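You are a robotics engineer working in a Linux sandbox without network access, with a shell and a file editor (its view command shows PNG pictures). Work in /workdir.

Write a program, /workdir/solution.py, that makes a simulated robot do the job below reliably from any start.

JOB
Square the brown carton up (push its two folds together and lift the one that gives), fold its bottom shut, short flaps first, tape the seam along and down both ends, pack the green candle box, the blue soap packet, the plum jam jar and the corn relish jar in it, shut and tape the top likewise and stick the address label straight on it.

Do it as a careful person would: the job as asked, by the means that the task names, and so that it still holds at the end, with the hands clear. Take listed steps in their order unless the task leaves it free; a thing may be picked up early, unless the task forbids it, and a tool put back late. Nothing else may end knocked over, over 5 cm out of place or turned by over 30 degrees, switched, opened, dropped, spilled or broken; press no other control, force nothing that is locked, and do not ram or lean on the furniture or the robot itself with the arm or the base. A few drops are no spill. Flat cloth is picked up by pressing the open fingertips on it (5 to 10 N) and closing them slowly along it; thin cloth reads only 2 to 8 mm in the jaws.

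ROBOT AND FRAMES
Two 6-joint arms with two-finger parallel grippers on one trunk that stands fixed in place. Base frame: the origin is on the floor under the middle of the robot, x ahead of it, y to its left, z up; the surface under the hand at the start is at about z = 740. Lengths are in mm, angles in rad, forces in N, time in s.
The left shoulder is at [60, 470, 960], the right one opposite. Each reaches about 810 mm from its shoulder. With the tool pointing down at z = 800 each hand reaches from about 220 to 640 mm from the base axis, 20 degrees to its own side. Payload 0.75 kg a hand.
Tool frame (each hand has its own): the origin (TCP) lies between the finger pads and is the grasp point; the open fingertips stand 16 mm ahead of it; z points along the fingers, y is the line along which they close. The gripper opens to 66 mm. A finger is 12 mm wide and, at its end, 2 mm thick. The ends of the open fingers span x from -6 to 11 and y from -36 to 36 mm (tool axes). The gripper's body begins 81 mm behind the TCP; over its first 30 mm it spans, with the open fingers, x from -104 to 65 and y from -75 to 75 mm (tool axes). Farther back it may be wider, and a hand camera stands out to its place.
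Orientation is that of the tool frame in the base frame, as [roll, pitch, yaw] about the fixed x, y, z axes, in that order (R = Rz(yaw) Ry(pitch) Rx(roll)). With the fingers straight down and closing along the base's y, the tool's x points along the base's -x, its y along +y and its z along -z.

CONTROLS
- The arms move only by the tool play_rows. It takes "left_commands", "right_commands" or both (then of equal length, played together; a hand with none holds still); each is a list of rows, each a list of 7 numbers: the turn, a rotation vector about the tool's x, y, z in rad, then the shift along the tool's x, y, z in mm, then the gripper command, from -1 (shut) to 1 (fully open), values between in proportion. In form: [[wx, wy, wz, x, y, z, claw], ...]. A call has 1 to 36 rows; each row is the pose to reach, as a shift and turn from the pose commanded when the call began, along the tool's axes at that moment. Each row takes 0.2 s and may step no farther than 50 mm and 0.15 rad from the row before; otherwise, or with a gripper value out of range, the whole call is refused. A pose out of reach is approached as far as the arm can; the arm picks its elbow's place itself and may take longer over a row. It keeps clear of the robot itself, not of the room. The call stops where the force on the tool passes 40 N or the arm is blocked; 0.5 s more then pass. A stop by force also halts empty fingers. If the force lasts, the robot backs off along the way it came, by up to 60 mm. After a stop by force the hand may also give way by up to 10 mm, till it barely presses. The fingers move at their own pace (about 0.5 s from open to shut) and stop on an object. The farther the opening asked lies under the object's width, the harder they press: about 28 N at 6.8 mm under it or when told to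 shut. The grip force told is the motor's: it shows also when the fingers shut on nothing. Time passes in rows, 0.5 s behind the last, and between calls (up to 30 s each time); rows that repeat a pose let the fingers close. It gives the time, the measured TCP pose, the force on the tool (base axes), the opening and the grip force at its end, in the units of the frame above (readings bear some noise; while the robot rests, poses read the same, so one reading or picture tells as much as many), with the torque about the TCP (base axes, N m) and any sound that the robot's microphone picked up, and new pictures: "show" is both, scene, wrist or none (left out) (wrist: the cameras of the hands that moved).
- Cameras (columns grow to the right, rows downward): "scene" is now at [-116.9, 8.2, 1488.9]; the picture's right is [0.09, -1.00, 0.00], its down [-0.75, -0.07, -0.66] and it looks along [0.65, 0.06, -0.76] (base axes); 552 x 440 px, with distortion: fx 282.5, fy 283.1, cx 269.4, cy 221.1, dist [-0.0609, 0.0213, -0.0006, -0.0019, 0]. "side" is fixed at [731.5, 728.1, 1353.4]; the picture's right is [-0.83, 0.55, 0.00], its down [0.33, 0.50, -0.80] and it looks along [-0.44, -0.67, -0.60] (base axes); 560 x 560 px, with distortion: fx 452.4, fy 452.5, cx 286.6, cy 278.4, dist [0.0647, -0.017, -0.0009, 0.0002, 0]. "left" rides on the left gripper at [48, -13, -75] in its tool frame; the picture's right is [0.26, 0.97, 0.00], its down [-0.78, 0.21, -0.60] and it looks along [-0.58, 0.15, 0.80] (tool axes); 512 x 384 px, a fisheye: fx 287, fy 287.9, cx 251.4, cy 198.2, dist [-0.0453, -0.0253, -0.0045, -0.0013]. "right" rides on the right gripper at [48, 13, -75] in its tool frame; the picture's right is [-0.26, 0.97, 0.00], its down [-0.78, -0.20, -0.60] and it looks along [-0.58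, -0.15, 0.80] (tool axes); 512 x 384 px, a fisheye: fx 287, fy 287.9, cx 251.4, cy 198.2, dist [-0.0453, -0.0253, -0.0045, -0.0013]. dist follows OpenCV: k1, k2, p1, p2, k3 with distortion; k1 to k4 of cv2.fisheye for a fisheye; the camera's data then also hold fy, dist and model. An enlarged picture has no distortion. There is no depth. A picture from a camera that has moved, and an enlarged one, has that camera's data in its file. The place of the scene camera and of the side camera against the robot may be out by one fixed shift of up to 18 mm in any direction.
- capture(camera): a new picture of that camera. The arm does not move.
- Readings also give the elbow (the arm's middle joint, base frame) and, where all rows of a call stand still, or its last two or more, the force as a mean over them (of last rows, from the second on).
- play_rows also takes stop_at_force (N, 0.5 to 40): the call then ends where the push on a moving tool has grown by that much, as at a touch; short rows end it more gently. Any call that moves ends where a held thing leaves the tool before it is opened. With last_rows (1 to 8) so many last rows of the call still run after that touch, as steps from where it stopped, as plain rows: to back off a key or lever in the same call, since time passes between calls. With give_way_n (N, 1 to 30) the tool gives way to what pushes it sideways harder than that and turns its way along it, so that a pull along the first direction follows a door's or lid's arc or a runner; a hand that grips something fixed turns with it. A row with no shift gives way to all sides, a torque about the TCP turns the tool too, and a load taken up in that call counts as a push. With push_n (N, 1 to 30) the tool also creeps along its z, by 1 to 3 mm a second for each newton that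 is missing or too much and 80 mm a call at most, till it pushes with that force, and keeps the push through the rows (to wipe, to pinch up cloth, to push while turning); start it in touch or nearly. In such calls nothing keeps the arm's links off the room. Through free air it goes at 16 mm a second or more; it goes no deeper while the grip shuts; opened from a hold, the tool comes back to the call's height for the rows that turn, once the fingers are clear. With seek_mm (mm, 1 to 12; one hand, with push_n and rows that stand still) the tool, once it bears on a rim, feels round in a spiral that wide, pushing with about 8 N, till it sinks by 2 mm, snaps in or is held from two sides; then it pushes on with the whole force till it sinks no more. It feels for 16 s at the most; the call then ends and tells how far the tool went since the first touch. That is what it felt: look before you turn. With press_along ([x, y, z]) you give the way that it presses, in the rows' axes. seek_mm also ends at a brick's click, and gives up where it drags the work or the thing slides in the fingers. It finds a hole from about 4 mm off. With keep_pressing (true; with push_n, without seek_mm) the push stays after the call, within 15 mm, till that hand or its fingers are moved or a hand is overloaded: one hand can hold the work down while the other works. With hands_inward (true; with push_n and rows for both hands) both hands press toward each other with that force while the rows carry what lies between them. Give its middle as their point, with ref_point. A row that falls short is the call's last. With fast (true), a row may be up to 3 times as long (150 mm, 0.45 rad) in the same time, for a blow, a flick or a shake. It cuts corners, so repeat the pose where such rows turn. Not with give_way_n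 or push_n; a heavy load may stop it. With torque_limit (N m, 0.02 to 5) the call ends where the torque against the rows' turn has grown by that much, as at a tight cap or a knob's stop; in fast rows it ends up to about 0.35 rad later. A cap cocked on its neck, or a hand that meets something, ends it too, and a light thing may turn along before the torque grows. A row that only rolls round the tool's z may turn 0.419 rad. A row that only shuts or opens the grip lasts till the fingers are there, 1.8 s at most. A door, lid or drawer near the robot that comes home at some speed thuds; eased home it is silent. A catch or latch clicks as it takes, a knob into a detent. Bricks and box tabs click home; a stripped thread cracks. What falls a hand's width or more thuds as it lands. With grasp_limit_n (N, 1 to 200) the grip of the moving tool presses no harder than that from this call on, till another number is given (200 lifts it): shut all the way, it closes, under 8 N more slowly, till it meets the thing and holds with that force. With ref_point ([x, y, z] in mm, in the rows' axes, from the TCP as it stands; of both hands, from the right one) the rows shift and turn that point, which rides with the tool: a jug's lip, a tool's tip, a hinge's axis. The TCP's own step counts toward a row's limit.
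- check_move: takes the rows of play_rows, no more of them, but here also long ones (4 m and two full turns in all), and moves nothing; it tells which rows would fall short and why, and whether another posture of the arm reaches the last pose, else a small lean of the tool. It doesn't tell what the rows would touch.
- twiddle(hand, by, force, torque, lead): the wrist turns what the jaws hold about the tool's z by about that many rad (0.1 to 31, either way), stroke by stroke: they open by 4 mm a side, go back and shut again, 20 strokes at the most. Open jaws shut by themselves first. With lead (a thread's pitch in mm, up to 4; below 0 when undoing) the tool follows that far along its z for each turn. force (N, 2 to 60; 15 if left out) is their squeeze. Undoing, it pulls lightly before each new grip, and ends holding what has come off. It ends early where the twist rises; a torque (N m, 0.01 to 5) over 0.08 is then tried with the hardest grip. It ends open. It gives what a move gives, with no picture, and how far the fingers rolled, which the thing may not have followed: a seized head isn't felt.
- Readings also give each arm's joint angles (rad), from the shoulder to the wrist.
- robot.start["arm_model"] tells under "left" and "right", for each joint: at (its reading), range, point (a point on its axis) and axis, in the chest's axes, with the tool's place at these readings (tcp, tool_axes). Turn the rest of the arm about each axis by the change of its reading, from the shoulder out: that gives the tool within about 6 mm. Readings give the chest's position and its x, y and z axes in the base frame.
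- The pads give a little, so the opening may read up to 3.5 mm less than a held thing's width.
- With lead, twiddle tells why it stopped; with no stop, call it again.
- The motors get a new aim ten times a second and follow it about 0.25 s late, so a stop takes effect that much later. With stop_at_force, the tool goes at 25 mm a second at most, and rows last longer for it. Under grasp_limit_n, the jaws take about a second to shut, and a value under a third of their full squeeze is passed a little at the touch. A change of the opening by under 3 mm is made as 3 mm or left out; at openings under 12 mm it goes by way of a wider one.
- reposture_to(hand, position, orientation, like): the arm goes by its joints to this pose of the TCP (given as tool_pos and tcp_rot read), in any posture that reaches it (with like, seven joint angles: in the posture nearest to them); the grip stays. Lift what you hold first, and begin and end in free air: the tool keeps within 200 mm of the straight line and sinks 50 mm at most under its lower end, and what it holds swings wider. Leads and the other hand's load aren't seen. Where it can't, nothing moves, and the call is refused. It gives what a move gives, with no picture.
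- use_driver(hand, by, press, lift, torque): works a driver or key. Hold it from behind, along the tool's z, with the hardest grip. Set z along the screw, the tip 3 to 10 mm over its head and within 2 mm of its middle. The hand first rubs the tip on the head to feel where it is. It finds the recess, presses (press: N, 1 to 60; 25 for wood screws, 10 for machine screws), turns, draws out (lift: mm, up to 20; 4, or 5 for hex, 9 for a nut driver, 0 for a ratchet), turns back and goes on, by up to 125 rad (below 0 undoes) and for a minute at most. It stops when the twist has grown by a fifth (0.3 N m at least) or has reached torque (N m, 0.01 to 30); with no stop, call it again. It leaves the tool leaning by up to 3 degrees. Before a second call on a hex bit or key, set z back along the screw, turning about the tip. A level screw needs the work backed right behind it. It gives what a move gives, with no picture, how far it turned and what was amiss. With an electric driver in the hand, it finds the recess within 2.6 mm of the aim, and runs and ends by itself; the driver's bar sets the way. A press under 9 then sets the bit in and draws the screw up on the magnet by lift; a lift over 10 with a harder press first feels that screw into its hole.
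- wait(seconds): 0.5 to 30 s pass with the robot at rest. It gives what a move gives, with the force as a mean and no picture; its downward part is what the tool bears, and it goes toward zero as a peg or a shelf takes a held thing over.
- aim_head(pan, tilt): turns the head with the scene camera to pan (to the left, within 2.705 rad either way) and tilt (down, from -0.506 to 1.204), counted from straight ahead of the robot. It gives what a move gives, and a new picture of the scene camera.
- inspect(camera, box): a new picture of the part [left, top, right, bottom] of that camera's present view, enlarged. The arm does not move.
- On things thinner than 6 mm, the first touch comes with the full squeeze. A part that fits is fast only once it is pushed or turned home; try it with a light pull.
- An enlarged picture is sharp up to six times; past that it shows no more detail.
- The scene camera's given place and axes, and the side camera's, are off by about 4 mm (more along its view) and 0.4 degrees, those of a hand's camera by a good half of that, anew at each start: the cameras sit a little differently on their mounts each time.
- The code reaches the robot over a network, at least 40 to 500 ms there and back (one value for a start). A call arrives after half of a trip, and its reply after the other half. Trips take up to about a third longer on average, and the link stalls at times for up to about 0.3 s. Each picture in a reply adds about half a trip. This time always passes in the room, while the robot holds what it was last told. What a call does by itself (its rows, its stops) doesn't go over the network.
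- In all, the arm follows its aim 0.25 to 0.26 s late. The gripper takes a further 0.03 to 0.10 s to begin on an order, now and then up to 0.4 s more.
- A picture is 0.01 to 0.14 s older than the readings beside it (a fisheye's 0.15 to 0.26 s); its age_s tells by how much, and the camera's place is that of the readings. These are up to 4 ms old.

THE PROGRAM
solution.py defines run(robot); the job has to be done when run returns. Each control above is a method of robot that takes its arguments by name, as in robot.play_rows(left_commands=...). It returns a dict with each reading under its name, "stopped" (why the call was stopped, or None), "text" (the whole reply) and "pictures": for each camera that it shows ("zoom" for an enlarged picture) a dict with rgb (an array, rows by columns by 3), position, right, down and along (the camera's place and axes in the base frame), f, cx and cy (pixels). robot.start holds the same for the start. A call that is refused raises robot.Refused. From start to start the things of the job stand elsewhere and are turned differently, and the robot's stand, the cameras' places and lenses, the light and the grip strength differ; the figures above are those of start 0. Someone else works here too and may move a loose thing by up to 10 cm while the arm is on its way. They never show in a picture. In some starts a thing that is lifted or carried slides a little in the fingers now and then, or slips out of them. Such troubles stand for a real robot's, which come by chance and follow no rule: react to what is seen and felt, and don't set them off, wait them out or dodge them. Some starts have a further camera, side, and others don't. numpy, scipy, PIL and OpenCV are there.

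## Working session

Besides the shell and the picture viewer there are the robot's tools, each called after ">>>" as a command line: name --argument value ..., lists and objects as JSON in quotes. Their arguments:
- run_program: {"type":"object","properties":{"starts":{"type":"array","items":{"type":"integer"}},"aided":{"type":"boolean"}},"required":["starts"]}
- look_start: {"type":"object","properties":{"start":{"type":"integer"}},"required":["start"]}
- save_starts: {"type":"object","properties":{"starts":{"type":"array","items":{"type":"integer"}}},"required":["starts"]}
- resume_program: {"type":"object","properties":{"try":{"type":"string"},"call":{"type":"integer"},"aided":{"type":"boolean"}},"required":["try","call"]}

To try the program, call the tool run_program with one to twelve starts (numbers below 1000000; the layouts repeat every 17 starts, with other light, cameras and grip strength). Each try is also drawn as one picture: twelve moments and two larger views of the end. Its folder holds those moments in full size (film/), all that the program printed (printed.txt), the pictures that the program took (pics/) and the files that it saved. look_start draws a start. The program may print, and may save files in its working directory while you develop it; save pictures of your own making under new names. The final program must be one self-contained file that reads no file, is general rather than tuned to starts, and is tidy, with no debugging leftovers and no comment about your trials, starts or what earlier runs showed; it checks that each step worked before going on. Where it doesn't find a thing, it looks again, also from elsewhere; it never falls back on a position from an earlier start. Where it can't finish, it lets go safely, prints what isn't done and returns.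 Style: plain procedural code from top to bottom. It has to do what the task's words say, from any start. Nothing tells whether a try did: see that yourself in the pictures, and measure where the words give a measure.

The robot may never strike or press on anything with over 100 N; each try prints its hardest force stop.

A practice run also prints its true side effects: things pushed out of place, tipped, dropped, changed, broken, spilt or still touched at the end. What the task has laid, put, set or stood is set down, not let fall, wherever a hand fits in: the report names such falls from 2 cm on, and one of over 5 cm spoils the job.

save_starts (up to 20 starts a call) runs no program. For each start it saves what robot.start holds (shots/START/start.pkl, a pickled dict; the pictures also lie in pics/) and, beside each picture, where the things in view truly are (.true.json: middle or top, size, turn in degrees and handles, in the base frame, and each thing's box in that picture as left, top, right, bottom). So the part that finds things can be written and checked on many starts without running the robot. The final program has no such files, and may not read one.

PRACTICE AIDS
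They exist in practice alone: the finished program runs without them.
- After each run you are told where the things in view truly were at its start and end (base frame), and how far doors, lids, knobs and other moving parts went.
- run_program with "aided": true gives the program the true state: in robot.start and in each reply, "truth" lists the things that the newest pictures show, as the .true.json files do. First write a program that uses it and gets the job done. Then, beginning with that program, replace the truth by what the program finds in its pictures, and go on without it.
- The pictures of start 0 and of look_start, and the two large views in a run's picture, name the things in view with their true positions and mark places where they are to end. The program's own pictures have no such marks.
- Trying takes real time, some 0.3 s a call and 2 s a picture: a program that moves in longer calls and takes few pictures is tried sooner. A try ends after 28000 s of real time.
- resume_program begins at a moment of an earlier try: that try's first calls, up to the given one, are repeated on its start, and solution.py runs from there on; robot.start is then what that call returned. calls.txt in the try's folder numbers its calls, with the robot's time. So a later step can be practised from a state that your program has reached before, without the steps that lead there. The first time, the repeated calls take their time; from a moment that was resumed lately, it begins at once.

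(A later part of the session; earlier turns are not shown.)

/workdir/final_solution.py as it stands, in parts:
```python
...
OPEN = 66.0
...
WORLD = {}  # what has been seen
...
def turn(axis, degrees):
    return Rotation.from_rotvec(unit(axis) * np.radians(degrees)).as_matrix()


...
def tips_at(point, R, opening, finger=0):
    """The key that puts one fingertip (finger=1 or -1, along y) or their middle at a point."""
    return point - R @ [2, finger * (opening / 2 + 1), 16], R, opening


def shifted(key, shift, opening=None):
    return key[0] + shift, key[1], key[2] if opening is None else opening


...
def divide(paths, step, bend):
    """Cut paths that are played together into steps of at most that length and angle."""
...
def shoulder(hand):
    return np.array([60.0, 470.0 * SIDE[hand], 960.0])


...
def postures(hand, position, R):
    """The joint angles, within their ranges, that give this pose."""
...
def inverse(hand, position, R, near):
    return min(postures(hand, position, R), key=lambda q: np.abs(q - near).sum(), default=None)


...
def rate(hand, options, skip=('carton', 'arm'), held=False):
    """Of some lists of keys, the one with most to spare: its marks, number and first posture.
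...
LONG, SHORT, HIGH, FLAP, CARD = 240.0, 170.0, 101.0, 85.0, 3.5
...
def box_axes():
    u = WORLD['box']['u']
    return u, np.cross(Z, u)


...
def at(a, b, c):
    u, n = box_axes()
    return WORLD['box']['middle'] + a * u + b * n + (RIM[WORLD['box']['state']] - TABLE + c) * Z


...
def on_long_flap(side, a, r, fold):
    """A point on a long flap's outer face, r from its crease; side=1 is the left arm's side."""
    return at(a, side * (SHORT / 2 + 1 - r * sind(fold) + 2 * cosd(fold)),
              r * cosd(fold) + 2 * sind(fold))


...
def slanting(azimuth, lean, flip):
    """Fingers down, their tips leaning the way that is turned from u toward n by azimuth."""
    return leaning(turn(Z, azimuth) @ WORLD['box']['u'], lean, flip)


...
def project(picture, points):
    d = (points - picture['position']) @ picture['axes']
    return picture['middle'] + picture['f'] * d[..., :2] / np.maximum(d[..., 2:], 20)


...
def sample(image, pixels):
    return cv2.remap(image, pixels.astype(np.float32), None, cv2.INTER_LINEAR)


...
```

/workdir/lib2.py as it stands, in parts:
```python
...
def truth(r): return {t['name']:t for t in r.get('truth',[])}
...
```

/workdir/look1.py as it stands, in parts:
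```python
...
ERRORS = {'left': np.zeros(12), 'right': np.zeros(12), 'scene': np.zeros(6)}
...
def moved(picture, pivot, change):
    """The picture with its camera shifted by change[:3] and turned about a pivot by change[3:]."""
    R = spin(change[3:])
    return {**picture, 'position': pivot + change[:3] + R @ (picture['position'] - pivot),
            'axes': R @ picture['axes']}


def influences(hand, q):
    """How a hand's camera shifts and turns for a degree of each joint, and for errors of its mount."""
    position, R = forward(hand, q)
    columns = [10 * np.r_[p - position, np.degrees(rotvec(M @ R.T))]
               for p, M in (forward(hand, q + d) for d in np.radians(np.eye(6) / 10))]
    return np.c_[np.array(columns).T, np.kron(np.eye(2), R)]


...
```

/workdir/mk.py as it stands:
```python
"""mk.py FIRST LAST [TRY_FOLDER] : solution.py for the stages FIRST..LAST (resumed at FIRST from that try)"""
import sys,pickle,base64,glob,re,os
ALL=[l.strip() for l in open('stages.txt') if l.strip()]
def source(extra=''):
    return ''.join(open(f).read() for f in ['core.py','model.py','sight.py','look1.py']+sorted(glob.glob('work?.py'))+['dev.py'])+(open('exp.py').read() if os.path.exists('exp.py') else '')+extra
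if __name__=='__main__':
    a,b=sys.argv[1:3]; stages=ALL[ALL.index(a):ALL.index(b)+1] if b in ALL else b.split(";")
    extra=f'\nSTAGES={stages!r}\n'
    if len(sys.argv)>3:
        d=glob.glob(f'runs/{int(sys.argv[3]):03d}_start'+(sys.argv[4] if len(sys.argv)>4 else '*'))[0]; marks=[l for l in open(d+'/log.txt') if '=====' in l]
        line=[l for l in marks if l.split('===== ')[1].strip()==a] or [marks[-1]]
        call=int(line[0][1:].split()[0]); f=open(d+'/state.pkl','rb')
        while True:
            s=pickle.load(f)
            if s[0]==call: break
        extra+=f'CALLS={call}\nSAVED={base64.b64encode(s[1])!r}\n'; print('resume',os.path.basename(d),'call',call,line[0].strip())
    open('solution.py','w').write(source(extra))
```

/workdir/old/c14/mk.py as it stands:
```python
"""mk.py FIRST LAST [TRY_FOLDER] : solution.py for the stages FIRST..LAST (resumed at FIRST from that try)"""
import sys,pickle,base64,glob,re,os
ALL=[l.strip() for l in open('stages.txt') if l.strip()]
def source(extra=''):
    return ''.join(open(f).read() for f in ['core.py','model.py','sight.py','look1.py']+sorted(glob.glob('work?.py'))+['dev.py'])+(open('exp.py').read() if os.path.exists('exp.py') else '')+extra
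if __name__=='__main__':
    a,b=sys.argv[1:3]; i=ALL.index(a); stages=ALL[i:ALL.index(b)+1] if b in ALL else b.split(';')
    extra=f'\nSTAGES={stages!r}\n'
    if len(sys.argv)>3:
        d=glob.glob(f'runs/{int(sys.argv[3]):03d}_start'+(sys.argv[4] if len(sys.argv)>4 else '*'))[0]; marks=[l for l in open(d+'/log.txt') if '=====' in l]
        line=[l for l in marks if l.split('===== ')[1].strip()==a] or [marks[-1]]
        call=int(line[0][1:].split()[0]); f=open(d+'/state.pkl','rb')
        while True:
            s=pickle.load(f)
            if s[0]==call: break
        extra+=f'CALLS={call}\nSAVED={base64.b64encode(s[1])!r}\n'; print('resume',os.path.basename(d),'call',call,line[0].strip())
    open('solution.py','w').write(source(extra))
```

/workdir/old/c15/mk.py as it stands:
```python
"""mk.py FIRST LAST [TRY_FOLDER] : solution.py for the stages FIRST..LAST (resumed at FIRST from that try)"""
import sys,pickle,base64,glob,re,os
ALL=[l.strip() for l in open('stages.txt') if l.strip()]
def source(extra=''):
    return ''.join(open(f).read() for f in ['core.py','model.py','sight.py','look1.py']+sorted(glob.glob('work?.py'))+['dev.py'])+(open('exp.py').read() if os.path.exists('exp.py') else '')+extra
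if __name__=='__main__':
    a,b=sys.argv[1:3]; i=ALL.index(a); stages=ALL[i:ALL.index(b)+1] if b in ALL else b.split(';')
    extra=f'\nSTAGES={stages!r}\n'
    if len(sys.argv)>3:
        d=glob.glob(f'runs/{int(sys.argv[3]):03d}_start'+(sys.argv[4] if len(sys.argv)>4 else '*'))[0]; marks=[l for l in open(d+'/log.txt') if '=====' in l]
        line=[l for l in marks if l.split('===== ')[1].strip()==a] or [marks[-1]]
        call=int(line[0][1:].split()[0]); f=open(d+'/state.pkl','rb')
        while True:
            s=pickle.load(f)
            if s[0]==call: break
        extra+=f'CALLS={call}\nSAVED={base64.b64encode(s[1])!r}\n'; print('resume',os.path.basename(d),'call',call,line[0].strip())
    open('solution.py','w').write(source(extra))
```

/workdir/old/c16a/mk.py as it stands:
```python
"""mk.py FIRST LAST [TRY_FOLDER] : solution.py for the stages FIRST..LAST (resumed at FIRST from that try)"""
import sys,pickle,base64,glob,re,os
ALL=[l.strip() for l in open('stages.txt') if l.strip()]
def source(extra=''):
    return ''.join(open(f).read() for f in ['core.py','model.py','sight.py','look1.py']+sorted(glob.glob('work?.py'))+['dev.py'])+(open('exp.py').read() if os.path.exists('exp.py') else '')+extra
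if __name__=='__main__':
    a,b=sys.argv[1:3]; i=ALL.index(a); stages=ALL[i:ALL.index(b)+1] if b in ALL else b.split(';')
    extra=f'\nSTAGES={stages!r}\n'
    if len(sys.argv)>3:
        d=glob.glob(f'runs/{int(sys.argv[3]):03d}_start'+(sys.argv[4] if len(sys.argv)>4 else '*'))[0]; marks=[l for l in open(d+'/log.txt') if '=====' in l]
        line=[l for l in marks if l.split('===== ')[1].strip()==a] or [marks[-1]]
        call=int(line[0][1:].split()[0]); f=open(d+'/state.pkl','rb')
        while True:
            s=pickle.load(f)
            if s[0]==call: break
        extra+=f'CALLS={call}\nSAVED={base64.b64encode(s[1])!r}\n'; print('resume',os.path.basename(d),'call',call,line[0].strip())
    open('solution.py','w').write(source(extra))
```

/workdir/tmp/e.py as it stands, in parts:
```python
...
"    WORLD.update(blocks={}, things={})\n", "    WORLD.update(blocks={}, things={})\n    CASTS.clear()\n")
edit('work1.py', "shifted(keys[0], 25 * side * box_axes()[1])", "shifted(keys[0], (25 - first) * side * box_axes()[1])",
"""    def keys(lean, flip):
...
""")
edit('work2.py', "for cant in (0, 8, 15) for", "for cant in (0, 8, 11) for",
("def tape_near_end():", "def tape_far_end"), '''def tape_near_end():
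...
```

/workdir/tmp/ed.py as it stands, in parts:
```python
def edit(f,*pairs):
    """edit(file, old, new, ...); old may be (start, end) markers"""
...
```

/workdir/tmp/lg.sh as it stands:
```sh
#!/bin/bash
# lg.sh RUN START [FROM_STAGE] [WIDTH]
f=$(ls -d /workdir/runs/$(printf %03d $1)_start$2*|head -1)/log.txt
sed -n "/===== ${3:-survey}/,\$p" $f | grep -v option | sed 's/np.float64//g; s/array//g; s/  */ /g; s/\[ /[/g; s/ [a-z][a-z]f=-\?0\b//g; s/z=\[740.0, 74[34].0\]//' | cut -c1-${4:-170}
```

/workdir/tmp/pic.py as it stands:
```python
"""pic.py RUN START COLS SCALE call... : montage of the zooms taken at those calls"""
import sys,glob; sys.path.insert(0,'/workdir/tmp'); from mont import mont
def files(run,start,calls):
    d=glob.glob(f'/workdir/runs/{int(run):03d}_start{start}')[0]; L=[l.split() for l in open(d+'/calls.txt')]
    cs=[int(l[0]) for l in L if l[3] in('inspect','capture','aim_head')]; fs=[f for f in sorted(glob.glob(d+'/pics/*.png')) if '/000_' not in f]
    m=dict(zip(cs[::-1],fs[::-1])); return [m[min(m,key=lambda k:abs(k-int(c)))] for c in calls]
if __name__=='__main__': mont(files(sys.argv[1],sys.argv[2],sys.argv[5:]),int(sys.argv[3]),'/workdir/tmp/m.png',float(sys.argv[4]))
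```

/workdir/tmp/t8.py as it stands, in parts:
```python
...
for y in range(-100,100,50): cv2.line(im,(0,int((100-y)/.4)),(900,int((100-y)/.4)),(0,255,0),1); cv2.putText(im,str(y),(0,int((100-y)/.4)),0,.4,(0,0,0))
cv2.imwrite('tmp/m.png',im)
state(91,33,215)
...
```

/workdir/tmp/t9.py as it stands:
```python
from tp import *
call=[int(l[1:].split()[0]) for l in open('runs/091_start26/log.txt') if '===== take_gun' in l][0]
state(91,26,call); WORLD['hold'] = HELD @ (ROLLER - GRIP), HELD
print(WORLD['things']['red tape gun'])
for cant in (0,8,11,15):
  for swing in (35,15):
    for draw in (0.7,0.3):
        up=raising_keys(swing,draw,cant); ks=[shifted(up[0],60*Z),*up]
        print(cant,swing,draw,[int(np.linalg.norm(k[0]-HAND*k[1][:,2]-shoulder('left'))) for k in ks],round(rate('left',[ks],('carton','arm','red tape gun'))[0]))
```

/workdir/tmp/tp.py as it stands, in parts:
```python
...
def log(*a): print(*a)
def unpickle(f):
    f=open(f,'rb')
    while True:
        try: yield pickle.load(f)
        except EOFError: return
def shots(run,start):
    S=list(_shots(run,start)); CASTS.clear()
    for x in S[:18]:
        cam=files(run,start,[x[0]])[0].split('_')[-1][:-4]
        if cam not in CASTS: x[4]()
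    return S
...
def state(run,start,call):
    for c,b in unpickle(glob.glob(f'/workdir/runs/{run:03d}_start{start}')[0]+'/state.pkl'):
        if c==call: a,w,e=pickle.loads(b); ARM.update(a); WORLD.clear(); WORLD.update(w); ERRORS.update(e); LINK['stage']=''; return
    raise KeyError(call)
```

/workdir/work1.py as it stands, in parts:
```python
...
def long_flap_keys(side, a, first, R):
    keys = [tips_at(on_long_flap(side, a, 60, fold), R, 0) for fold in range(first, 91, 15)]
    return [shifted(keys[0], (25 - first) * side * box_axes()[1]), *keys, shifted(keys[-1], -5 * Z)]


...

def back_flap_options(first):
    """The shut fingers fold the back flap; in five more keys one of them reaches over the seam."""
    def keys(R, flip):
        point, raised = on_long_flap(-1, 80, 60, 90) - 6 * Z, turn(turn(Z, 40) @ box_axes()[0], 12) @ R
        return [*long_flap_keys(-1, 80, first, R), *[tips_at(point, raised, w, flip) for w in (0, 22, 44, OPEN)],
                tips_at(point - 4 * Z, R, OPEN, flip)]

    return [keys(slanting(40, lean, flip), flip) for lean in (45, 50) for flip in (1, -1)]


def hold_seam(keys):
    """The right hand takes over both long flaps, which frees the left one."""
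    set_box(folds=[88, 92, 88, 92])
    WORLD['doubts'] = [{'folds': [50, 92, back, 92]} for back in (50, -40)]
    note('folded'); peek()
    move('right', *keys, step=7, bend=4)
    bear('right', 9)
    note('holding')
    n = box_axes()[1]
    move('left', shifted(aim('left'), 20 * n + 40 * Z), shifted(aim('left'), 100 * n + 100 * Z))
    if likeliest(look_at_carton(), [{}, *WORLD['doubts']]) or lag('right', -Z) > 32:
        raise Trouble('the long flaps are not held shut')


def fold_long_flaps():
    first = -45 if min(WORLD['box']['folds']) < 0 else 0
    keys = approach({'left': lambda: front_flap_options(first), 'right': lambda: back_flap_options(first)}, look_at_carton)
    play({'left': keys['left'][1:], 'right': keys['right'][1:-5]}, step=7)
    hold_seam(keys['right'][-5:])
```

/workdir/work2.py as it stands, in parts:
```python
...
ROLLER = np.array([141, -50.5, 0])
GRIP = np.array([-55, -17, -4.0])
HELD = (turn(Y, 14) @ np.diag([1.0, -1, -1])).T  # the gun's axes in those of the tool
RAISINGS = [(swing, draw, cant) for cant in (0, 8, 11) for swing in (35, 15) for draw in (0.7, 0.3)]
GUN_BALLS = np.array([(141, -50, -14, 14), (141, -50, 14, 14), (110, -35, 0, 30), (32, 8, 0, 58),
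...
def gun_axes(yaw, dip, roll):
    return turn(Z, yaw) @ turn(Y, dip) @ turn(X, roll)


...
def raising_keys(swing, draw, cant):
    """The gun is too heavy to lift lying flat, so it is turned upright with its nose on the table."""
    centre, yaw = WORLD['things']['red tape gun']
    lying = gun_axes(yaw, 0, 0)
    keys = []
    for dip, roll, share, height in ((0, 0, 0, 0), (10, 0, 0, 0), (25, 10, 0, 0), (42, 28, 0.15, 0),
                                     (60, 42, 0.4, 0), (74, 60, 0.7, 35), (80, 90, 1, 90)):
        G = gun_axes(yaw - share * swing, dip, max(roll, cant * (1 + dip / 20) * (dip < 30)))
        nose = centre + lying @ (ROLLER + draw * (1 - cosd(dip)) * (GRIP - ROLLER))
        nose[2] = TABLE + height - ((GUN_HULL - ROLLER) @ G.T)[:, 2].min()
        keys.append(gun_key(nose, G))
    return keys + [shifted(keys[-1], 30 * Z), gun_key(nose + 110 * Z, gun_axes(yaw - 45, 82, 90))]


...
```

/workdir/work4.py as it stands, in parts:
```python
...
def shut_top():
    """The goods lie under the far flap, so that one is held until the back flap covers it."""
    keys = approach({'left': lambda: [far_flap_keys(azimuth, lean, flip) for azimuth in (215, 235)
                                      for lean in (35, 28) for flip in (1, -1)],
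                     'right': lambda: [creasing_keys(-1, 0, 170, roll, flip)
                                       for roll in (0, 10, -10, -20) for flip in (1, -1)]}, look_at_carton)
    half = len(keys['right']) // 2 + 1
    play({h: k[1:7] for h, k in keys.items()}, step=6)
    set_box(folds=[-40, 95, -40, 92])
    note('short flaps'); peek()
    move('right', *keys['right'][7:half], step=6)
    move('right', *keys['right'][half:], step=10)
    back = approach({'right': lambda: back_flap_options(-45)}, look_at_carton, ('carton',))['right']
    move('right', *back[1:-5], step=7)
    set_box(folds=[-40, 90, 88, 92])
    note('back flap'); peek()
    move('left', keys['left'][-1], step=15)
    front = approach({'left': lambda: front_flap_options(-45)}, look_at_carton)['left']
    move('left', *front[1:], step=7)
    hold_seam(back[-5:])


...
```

```bash
cd /workdir && export OMP_NUM_THREADS=1 && cat >> tmp/t9.py <<'E'
up=raising_keys(35,.7,11); ks=[shifted(up[0],60*Z),*up]
np.set_printoptions(precision=2)
for k in ks: print(postures('left',*k[:2]))
for q in postures('left',*ks[0][:2]):
    print('from',q)
    for p,R,_ in divide({'left':ks},30,7)['left']:
        n=inverse('left',p,R,q)
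        if n is None or abs(n-q).max()>.6: print('fail',q,n); break
        q=n
E
python3 tmp/t9.py | tail -16
```

```text
15 15 0.7 [551, 548, 549, 554, 604, 585, 527, 432, 435, 432] -1000
15 15 0.3 [551, 548, 550, 559, 617, 612, 568, 475, 478, 462] -1000
[array([ 0.38,  0.89,  0.96, -0.32,  1.3 ,  2.3 ]), array([ 0.38,  0.89,  0.96,  2.82, -1.3 , -0.84])]
[array([ 0.38,  0.98,  0.99, -0.33,  1.18,  2.34]), array([ 0.38,  0.98,  0.99,  2.81, -1.18, -0.8 ])]
[array([ 0.45,  0.97,  0.93, -0.52,  1.32,  2.42]), array([ 0.45,  0.97,  0.93,  2.62, -1.32, -0.73])]
[array([ 0.54,  1.  ,  0.8 , -0.79,  1.53,  2.41]), array([ 0.54,  1.  ,  0.8 ,  2.36, -1.53, -0.73])]
[]
[array([ 0.66,  1.01,  0.9 , -1.45,  1.46,  2.24]), array([ 0.66,  1.01,  0.9 ,  1.69, -1.46, -0.9 ])]
[array([ 0.65,  0.74,  1.44, -1.99,  1.2 ,  2.54]), array([ 0.65,  0.74,  1.44,  1.15, -1.2 , -0.6 ])]
[array([ 0.44,  0.48,  1.85,  0.12, -1.  ,  0.09])]
[array([ 0.44,  0.41,  1.84,  0.13, -0.92,  0.08])]
[array([ 0.37,  0.27,  1.75,  2.92,  0.7 , -2.8 ]), array([ 0.37,  0.27,  1.75, -0.22, -0.7 ,  0.35])]
from [ 0.38  0.89  0.96 -0.32  1.3   2.3 ]
fail [ 0.58  1.12  0.57 -0.96  1.67  2.23] None
from [ 0.38  0.89  0.96  2.82 -1.3  -0.84]
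fail [ 0.58  1.12  0.57  2.18 -1.67 -0.91] None
```

```bash
cd /workdir && export OMP_NUM_THREADS=1 && cat tmp/ed.py && python3 - <<'E'
import sys; sys.path.insert(0,'tmp')
from ed import edit
edit('work2.py',
('    for dip, roll, share, height in ((0, 0, 0, 0)','        nose = centre + lying'),
'''    for dip, roll, share, height in ((0, cant, 0, 0), (10, 1.5 * cant, 0, 0), (25, 10 + 1.3 * cant, 0, 0),
                                     (42, 28 + cant, 0.15, 0), (60, 42 + cant / 2, 0.4, 0), (74, 60, 0.7, 35),
                                     (80, 90, 1, 90)):
        G = gun_axes(yaw - share * swing, dip, roll)
''')
edit('work1.py',
('def back_flap_options(first):','def hold_seam'),
'''def back_flap_keys(first):
    """The shut fingers fold the back flap; in five more keys one of them reaches over the seam."""
    R = slanting(40, 43, 1)
    point, raised = on_long_flap(-1, 80, 60, 90) - 6 * Z, turn(turn(Z, 40) @ box_axes()[0], 12) @ R
    return [*long_flap_keys(-1, 80, first, R), *[tips_at(point, raised, w, 1) for w in (0, 22, 44, OPEN)],
            tips_at(point - 4 * Z, R, OPEN, 1)]


''',
"lambda: back_flap_options(first)}","lambda: [back_flap_keys(first)]}")
edit('work4.py',"lambda: back_flap_options(-45)}","lambda: [back_flap_keys(-45)]}")
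E
sed -n '/^def raising_keys/,/^def grip/p' work2.py; cat > tmp/t9.py <<'E'
from tp import *
state(91,26,208); WORLD['hold'] = HELD @ (ROLLER - GRIP), HELD; WORLD['blocks']={}
for x,y,yaw in ((633,269,-76),(650,269,-76),(670,269,-76),(640,230,-76),(640,269,-105),(654,350,-60),(680,400,-90),(450,300,-90),(450,450,-70)):
  WORLD['things']['red tape gun']=np.array([x,y,769.]),yaw; s=[]
  for cant in (0,8,11,15,20):
    ups=[raising_keys(sw,d,cant) for sw in (35,15) for d in (.7,.3)]
    s.append(round(rate('left',[[shifted(up[0],60*Z),*up] for up in ups])[0]))
  print(x,y,yaw,s)
E
python3 tmp/t9.py
```

```text
def edit(f,*pairs):
    """edit(file, old, new, ...); old may be (start, end) markers"""
    s=open(f).read()
    for a,b in zip(pairs[::2],pairs[1::2]):
        if isinstance(a,tuple):
            i=s.index(a[0]); j=s.index(a[1],i) if a[1] else len(s); s=s[:i]+b+s[j:]
        else:
            assert s.count(a)==1,(f,a,s.count(a)); s=s.replace(a,b)
    open(f,'w').write(s)
def raising_keys(swing, draw, cant):
    """The gun is too heavy to lift lying flat, so it is turned upright with its nose on the table."""
    centre, yaw = WORLD['things']['red tape gun']
    lying = gun_axes(yaw, 0, 0)
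    keys = []
    for dip, roll, share, height in ((0, cant, 0, 0), (10, 1.5 * cant, 0, 0), (25, 10 + 1.3 * cant, 0, 0),
                                     (42, 28 + cant, 0.15, 0), (60, 42 + cant / 2, 0.4, 0), (74, 60, 0.7, 35),
                                     (80, 90, 1, 90)):
        G = gun_axes(yaw - share * swing, dip, roll)
        nose = centre + lying @ (ROLLER + draw * (1 - cosd(dip)) * (GRIP - ROLLER))
        nose[2] = TABLE + height - ((GUN_HULL - ROLLER) @ G.T)[:, 2].min()
        keys.append(gun_key(nose, G))
    return keys + [shifted(keys[-1], 30 * Z), gun_key(nose + 110 * Z, gun_axes(yaw - 45, 82, 90))]


def grip(name, options, width, skip=('arm',)):
633 269 -76 [-1000, 29, 32, 33, 33]
650 269 -76 [-1000, -1000, 27, 31, 33]
670 269 -76 [-1000, -1000, -1000, 25, 30]
640 230 -76 [-1000, -1000, -1000, 27, 31]
640 269 -105 [-1000, 29, 30, 31, 33]
654 350 -60 [-1000, -1000, 26, 29, 32]
680 400 -90 [-1000, 28, 30, 31, 33]
450 300 -90 [30, 33, 34, 34, 34]
450 450 -70 [30, 33, 33, 33, 34]
```

```bash
cd /workdir && export OMP_NUM_THREADS=1 && python3 - <<'E'
import sys; sys.path.insert(0,'tmp')
from ed import edit
edit('work2.py',
"RAISINGS = [(swing, draw, cant) for cant in (0, 8, 11) for swing in (35, 15) for draw in (0.7, 0.3)]",
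"RAISINGS = [(swing, draw) for swing in (35, 15) for draw in (0.7, 0.3)]",
('def raising_keys(swing, draw, cant):','    for dip, roll, share'),
'''def raising_keys(swing, draw):
    """The gun is too heavy to lift lying flat, so it is turned upright with its nose on the table.

    Far out, the hand is canted to reach it.
    """
    centre, yaw = WORLD['things']['red tape gun']
    lying = gun_axes(yaw, 0, 0)
    cant = np.clip((np.linalg.norm((centre + lying @ GRIP - shoulder('left'))[:2]) - 525) / 3.6, 0, 22)
    keys = []
''',
"((0, cant, 0, 0), (10,","((0, cant, 0, -cant / 3), (10,")
E
grep -n "   tape \[" runs/091_start*/log.txt | sed 's/  */ /g; s/\.//g' | cut -c1-150; grep -c "===== put_gun_back" runs/0{89,90}_start*/log.txt
```

```text
runs/091_start27/logtxt:201:[348 6756] tape [ 4 4 4 11 11 10 10 10 10 10 10 9 9 9 9 9 8 8 8]
runs/091_start27/logtxt:202:[348 6756] tape [5 4 4]
runs/091_start28/logtxt:208:[328 6716] tape [ 4 4 3 11 10 10 9 -0 -1 -0 -0 0 -0 -1 -1 -0 -0 -0 0]
runs/091_start28/logtxt:209:[328 6716] tape [ 0 -1 0]
runs/091_start28/logtxt:323:[474 9679] tape [ 4 4 3 11 10 9 9 9 8 8 8 8 7 7 8 8 8 8 8]
runs/091_start28/logtxt:324:[474 9679] tape [5 0 0]
runs/091_start28/logtxt:437:[612 12533] tape [4 6 5 9 9 8 8 8 8 8 8 7 7 9 8 8 7 7 7]
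runs/091_start28/logtxt:438:[612 12533] tape [ 5 -0 -0]
runs/091_start28/logtxt:552:[750 15358] tape [6 6 6 9 9 9 8 8 8 7 8 7 8 8 8 7 7 7 7]
runs/091_start28/logtxt:553:[750 15358] tape [ 5 0 -0]
runs/091_start33/logtxt:190:[308 5684] tape [ 1 0 1 10 11 11 11 -1 -0 1 1 0 0 -0 0 0 -1 0 -1]
runs/091_start33/logtxt:191:[308 5684] tape [-0 0 0]
runs/091_start33/logtxt:274:[420 7776] tape [ 2 1 1 11 12 10 12 11 11 11 9 9 10 9 10 9 9 8 8]
runs/091_start33/logtxt:275:[420 7776] tape [5 5 6]
runs/089_start17/log.txt:0
runs/089_start19/log.txt:0
runs/089_start21/log.txt:1
runs/089_start22/log.txt:2
runs/089_start23/log.txt:2
runs/089_start25/log.txt:1
runs/090_start17/log.txt:2
runs/090_start19/log.txt:2
runs/090_start20/log.txt:1
runs/090_start25/log.txt:1
runs/090_start26/log.txt:0
runs/090_start27/log.txt:0
runs/090_start28/log.txt:0
runs/090_start33/log.txt:2
```

```bash
cd /workdir && export OMP_NUM_THREADS=1 && cat > tmp/t10.py <<'E'
from tp import *
ims=[]
def stats(p,places):
    def f(im,across):
        P=np.array([[at(a,b,c) for b in across] for a,c in places]); return np.median(sample(im,project(p,P)),1)
    return [ (100*(f(im,range(-14,15,4))-f(im,[-60,-50,-40,40,50,60]))).round().astype(int) for im in (p['red'],p['yellow'],np.log(p['light']))]
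for st,calls in ((27,[348]),(28,[328,474,612]),(33,[308,420])):
    S=shots(91,st); A={c:a for c,_,_,a,_ in unpickle(f'runs/091_start{st}/truth.pkl')}
    for call in calls:
        i=[s[0] for s in S].index(call); p=S[i][4](); WORLD['box']=dict(S[i+1][3])
        tab=np.array([(LONG/2+CARD,c) for c in (-10,-21,-32,-45)])
        print(st,call,'near',*stats(p,tab*[-1,1]),'top',*stats(p,[(-100,1),(0,1),(100,1)]))
        c=project(p,at(-100,0,-20)).astype(int); ims.append(cv2.resize(p['rgb'][max(0,c[1]-80):c[1]+80,c[0]-100:c[0]+100,::-1],(300,240)))
        B=dict(WORLD['box']); q=S[i-1][4](); WORLD['box']=B; j,_,rd=A[S[i-1][0]]['left']; q=moved(q,rd[0],influences('left',j)@ERRORS['left'])
        print('      far',*stats(q,tab)); c=project(q,at(123,0,-20)).astype(int); ims.append(cv2.resize(q['rgb'][max(0,c[1]-100):c[1]+100,max(0,c[0]-125):c[0]+125,::-1],(300,240)))
cv2.imwrite('tmp/m.png',np.vstack([np.hstack(ims[i:i+4]) for i in range(0,12,4)]))
E
python3 tmp/t10.py
```

```text
27 348 near [19 19 19 19] [45 43 44 46] [6 8 8 7] top [10  5  2] [ -5 -13 -17] [12 13 16]
      far [22 20 20 19] [51 49 48 47] [15  6  8  8]
28 328 near [21 21 20 20] [50 50 51 51] [8 7 7 7] top [ 9 -1  0] [-1  0  0] [10  0 -2]
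      far [0 0 0 0] [1 0 0 0] [0 0 0 2]
28 474 near [19 19 19 19] [46 45 47 46] [7 7 7 9] top [9 3 2] [ -4 -14 -14] [10 13 15]
      far [19  1  0  0] [40  3  0  0] [8 2 1 2]
28 612 near [17 18 18 16] [37 37 37 36] [ 9  9 10 10] top [7 2 1] [ -8 -15 -16] [11 14 16]
      far [20  0  0  0] [44  2 -1  0] [7 2 1 2]
33 308 near [23 23 23 23] [67 68 68 66] [3 3 3 3] top [14  0  0] [11  2  1] [ 7 -3 -1]
      far [-1  0  0 -1] [-1 -1  0  0] [1 1 1 1]
33 420 near [22 23 21 20] [59 64 61 64] [3 3 5 4] top [14  4  4] [  7 -16 -15] [ 7 12 15]
      far [18 19 20 19] [40 41 41 43] [13  9 10  9]
```

View /workdir/tmp/m.png

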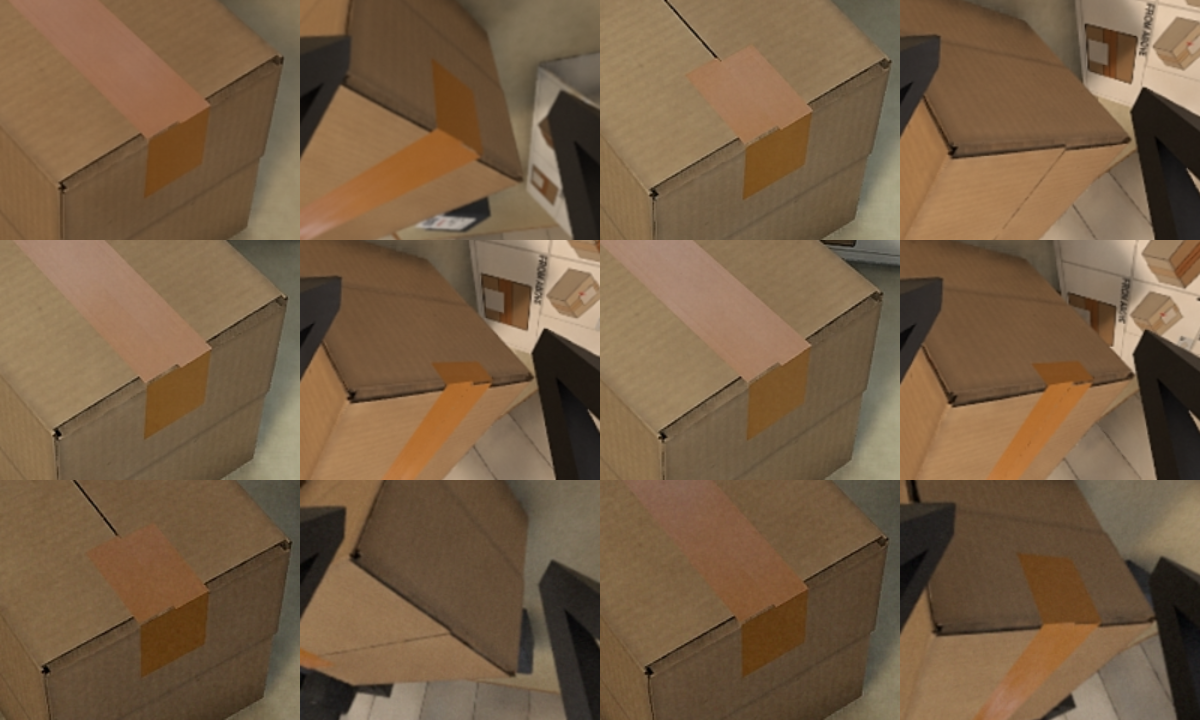

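```bash
cd /workdir && tmp/lg.sh 91 28 tape_far_end 140 | grep -v "heard: rip'\]\|heard: rip, rip'\]" | awk '/===== tape_far_end/{n++; p=(n==2||n==3)} /===== put_gun/{p=0} p'; echo; tmp/lg.sh 91 33 tape_far_end 140 | grep -v "heard: rip'\]\|heard: rip, rip'\]" | awk '/===== tape_far_end/{n++; p=(n==2)} /===== put_gun/{p=0} p'
```

```text
[399 803.5] ===== tape_far_end()
[400 803.5] look [361. 33.] yaw 36 wall 89 m 0.88 err [-4. -1. 1. 0.] bbf=90 fbf=90 lbf=94 rbf=92
[402 810.7] look [361. 33.] yaw 36 wall 89 m 0.86 err [-4. -1. 1. 1.] bbf=90 fbf=90 lbf=94 rbf=92
[407 822.0] roller [155. 3. 25.] lag [2, -1, -2] F [3, -5, 3] 21.7 
[410 826.0] held [3. -2. 1. 1. -2. 1.] m 0.49 roller [159. -1. -5.] err c [-2. 3. 1.] h [-2. 4. 0.]
[412 827.8] held [4. 1. 2. 3. -2. 4.] m 0.51 roller [154. -5. -10.] err c [-3. 2. -7.] h [-2. 5. -2.]
[414 829.6] held [3. 2. 3. 2. -3. 4.] m 0.53 roller [152. -0. 4.] err c [-3. 2. -7.] h [-2. 4. -2.]
[415 832.8] roller [119. -1. -0.] lag [-1, 1, -1] F [-4, 5, 7] 21.7 
[416 833.9] roller [119. -1. -0.] lag [-1, 0, -1] F [-4, 5, 7] 21.7 
[417 836.8] roller [120. -3. -1.] lag [-2, 0, -5] F [-4, 6, 5] 21.7 
[418 837.9] roller [119. -3. -1.] lag [-2, 0, -5] F [-4, 5, 5] 21.7 
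[419 840.8] roller [120. -2. -1.] lag [-3, -1, -8] F [-4, 4, 5] 21.7 
[420 841.9] roller [120. -2. -1.] lag [-3, -1, -8] F [-4, 4, 3] 21.7 
[421 844.8] roller [120. -4. -5.] lag [-3, 0, -10] F [-4, 5, 3] 21.7 
[422 846.0] roller [120. -4. -5.] lag [-3, 0, -10] F [-4, 5, 3] 21.7 
[423 848.7] roller [119. -5. -33.] lag [-3, 0, -8] F [3, -5, -5] 23.5 
[424 851.2] roller [150. -1. -56.] lag [0, 0, 2] F [2, -4, 2] 22.3 
[426 853.0] held [3. 2. 3. 3. -2. 7.] m 0.53 roller [154. -1. -9.] err c [-0. 1. -9.] h [-0. 3. -4.]
[428 854.7] held [1. 1. 3. 2. -2. 5.] m 0.44 roller [153. 0. 14.] err c [1. 2. -4.] h [2. 3. -2.]
[430 856.4] held [1. -0. 3. 1. -2. 4.] m 0.42 roller [153. -0. 10.] err c [3. 2. -1.] h [3. 4. -2.]
[431 859.5] roller [119. -2. 4.] lag [-1, 0, -4] F [-5, 5, 6] 21.8 
[432 860.6] roller [119. -1. 5.] lag [-1, 0, -4] F [-4, 5, 6] 21.8 
[433 863.5] roller [120. -3. 2.] lag [-2, 0, -6] F [-4, 5, 6] 21.7 
[434 864.6] roller [119. -3. 2.] lag [-2, 0, -6] F [-4, 5, 5] 21.7 
[435 867.5] roller [120. -3. -1.] lag [-3, 0, -8] F [-5, 4, 4] 21.7 
[436 868.6] roller [119. -3. -1.] lag [-3, 0, -8] F [-4, 5, 4] 21.7 
[437 871.5] roller [120. -3. -4.] lag [-3, 0, -10] F [-4, 5, 2] 21.7 
[438 872.6] roller [120. -4. -4.] lag [-3, 0, -10] F [-4, 5, 2] 21.7 
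[439 875.3] roller [119. -5. -32.] lag [-3, 1, -9] F [2, -4, -4] 23.7 
[440 877.9] roller [151. -1. -56.] lag [-1, 0, 3] F [4, -3, 1] 22.3 heard: rip
[442 879.6] held [-0. -1. 3. 1. -1. 3.] m 0.39 roller [152. 3. 12.] err c [5. 2. 1.] h [4. 4. -1.]
[444 881.4] held [2. 0. 2. 2. -1. 4.] m 0.47 roller [151. -3. -2.] err c [2. 2. -2.] h [2. 4. -1.]
[446 883.1] held [1. -0. 3. 2. -1. 4.] m 0.44 roller [152. -1. 5.] err c [2. 2. -2.] h [2. 4. -2.]
[447 886.3] roller [119. -2. 4.] lag [-1, 0, -4] F [-4, 5, 6] 21.8 
[448 887.5] roller [119. -2. 4.] lag [-1, 0, -3] F [-4, 5, 5] 21.8 
[449 890.4] roller [120. -2. 1.] lag [-2, 0, -5] F [-4, 4, 4] 21.7 
[450 891.6] roller [119. -2. 1.] lag [-2, -1, -5] F [-4, 5, 4] 21.7 
[451 894.5] roller [119. -3. -1.] lag [-2, 0, -8] F [-3, 4, 4] 21.7 heard: rip
[452 895.7] roller [119. -3. -2.] lag [-2, 0, -8] F [-5, 5, 4] 21.7 
[453 898.6] roller [120. -4. -4.] lag [-4, 0, -10] F [-4, 4, 3] 21.7 
[454 899.8] roller [120. -3. -4.] lag [-3, 0, -10] F [-4, 5, 4] 21.7 
[455 902.5] roller [118. -5. -33.] lag [-2, 1, -9] F [3, -5, -4] 23.7 
[457 913.1] roller [100. -8. -13.] lag [-4, -3, -21] F [-3, 3, -2] 23.9 heard: ripheard: rip, rip
[458 916.4] roller [163. 30. 49.] lag [0, -1, 1] F [-1, -1, 7] 21.8 heard: rip
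[543 1095.8] ===== tape_far_end()
[544 1095.8] look [382. 41.] yaw 39 wall 88 m 0.80 err [-1. -2. 2. -1.] bbf=90 fbf=90 lbf=93 rbf=92
[546 1103.2] look [383. 42.] yaw 39 wall 89 m 0.82 err [-0. -2. 2. 0.] bbf=90 fbf=90 lbf=93 rbf=92
[550 1113.5] roller [159. 1. 26.] lag [-2, -1, -2] F [4, -5, 4] 21.8 
[553 1117.5] held [1. -3. 0. 2. -2. 2.] m 0.54 roller [162. -3. -10.] err c [-2. 4. 0.] h [-2. 5. 1.]
[556 1120.5] held [-0. -2. 1. 2. -2. 2.] m 0.45 roller [153. -1. 4.] err c [0. 4. 1.] h [0. 5. 0.]
[557 1123.6] roller [119. -1. 10.] lag [-2, 0, -7] F [-4, 4, 3] 21.7 heard: rip
[558 1124.8] roller [119. -1. 10.] lag [-2, 0, -7] F [-4, 6, 4] 21.7 
[559 1127.8] roller [119. -2. 7.] lag [-2, 1, -8] F [-4, 5, 3] 21.7 
[560 1128.9] roller [118. -2. 7.] lag [-1, 1, -8] F [-4, 5, 4] 21.7 
[561 1131.8] roller [128. -3. 3.] lag [-11, -3, -12] F [-4, 4, 2] 21.8 
[562 1133.4] roller [111. -2. 3.] lag [-3, 0, -10] F [-4, 4, 2] 21.7 heard: rip
[563 1136.7] roller [109. -4. -33.] lag [-2, 2, -9] F [2, -4, -4] 24.4 
[564 1138.8] roller [149. -1. -56.] lag [1, 1, 1] F [4, -4, 2] 22.5 heard: rip
[566 1140.5] held [0. -2. 1. 2. -1. 5.] m 0.47 roller [153. 5. -8.] err c [0. 3. -1.] h [0. 4. -0.]
[568 1142.2] held [-0. -2. 1. 2. -1. 5.] m 0.44 roller [152. 2. 4.] err c [1. 3. -0.] h [1. 5. -1.]
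[569 1145.3] roller [119. -2. 2.] lag [-1, 1, -3] F [-4, 5, 6] 21.8 heard: rip
[570 1146.4] roller [119. -2. 2.] lag [-1, 1, -3] F [-4, 4, 6] 21.8 
[571 1149.3] roller [119. -2. -0.] lag [-2, 1, -5] F [-5, 5, 6] 21.7 
[572 1150.4] roller [119. -2. -0.] lag [-2, 1, -5] F [-5, 5, 5] 21.7 
[573 1153.3] roller [119. -2. -3.] lag [-2, 1, -7] F [-4, 5, 3] 21.7 
[574 1154.4] roller [119. -1. -3.] lag [-2, 0, -7] F [-4, 5, 3] 21.7 
[575 1157.4] roller [119. -2. -6.] lag [-2, 1, -10] F [-3, 5, 2] 21.7 
[576 1158.6] roller [119. -3. -6.] lag [-2, 1, -10] F [-5, 4, 3] 21.7 
[577 1161.3] roller [118. -4. -34.] lag [-1, 1, -9] F [3, -4, -5] 23.5 
[578 1163.3] roller [150. -2. -56.] lag [0, 1, 1] F [3, -4, 2] 22.3 
[580 1165.0] held [0. -1. 1. 2. 1. 5.] m 0.47 roller [152. 6. 3.] err c [-0. 3. -3.] h [0. 4. -1.]
[582 1166.8] held [-1. -2. 2. 2. 1. 4.] m 0.44 roller [152. -0. 7.] err c [1. 3. -1.] h [1. 4. -1.]
[584 1168.5] held [-1. -2. 2. 2. 1. 4.] m 0.44 roller [152. -0. 4.] err c [2. 3. -1.] h [1. 4. -1.]
[585 1171.7] roller [119. -1. 5.] lag [-1, 0, -4] F [-4, 5, 5] 21.7 
[586 1172.8] roller [118. -1. 5.] lag [0, 0, -4] F [-5, 5, 5] 21.7 
[587 1175.7] roller [119. -1. 3.] lag [-2, 0, -6] F [-5, 4, 4] 21.7 
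[588 1176.8] roller [119. -1. 2.] lag [-2, 0, -6] F [-2, 5, 4] 21.7 
[589 1179.8] roller [119. -3. -1.] lag [-2, 1, -7] F [-3, 6, 3] 21.7 
[590 1180.9] roller [119. -3. -1.] lag [-2, 0, -8] F [-4, 5, 3] 21.7 
[591 1183.7] roller [118. -3. -4.] lag [-1, 1, -11] F [-4, 4, 2] 21.8 
[592 1184.8] roller [118. -2. -4.] lag [-1, 1, -10] F [-3, 4, 3] 21.8 
[593 1187.5] roller [117. -4. -33.] lag [-1, 2, -9] F [2, -4, -4] 23.9 
[595 1198.0] roller [102. -6. -13.] lag [-4, -3, -21] F [-3, 4, -4] 24.1 heard: ripheard: rip, rip
[596 1201.3] roller [164. 30. 51.] lag [-1, 0, 0] F [-1, -1, 8] 22.1 heard: rip

[378 679.7] ===== tape_far_end()
[379 679.7] look [357. 39.] yaw 33 wall 89 m 0.85 err [-2. -4. 0. 1.] bbf=90 fbf=90 lbf=92 rbf=93
[381 686.2] look [358. 40.] yaw 33 wall 91 m 0.83 err [-0. -4. 0. 2.] bbf=90 fbf=90 lbf=92 rbf=93
[385 694.8] roller [156. -0. 26.] lag [1, 1, -2] F [5, -4, 4] 21.5 
[388 698.3] held [5. 2. -7. 2. -1. 1.] m 0.60 roller [155. 4. -1.] err c [-1. -1. 1.] h [-1. 0. -1.]
[391 700.3] held [3. 3. -6. 2. -1. 1.] m 0.52 roller [154. -2. 3.] err c [1. -2. -0.] h [1. -0. -2.]
[392 702.8] roller [118. -3. 12.] lag [-1, 0, -8] F [-4, 4, 3] 21.8 heard: rip
[393 703.7] roller [118. -3. 12.] lag [-1, 0, -8] F [-5, 4, 4] 21.8 
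[394 706.4] roller [119. -4. 9.] lag [-2, 1, -10] F [-4, 4, 3] 21.8 heard: rip
[395 707.2] roller [118. -4. 9.] lag [-2, 1, -10] F [-4, 5, 2] 21.8 
[396 709.9] roller [139. 0. -13.] lag [-21, -11, -4] F [-14, 4, 6] 21.8 heard: rip
[397 710.8] roller [138. -0. -13.] lag [-20, -11, -4] F [-14, 4, 6] 21.8 
[398 713.7] roller [136. -0. -56.] lag [-18, -8, -3] F [-5, -6, 1] 21.8 heard: rip, rip
[400 718.9] !! ['heard: snap']
[400 724.0] roller [124. -1. -38.] lag [-11, -3, -5] F [-9, 4, 5] 23.5 heard: snap
[401 727.1] roller [162. 29. 50.] lag [0, 1, 0] F [0, 1, 8] 23.2 
```

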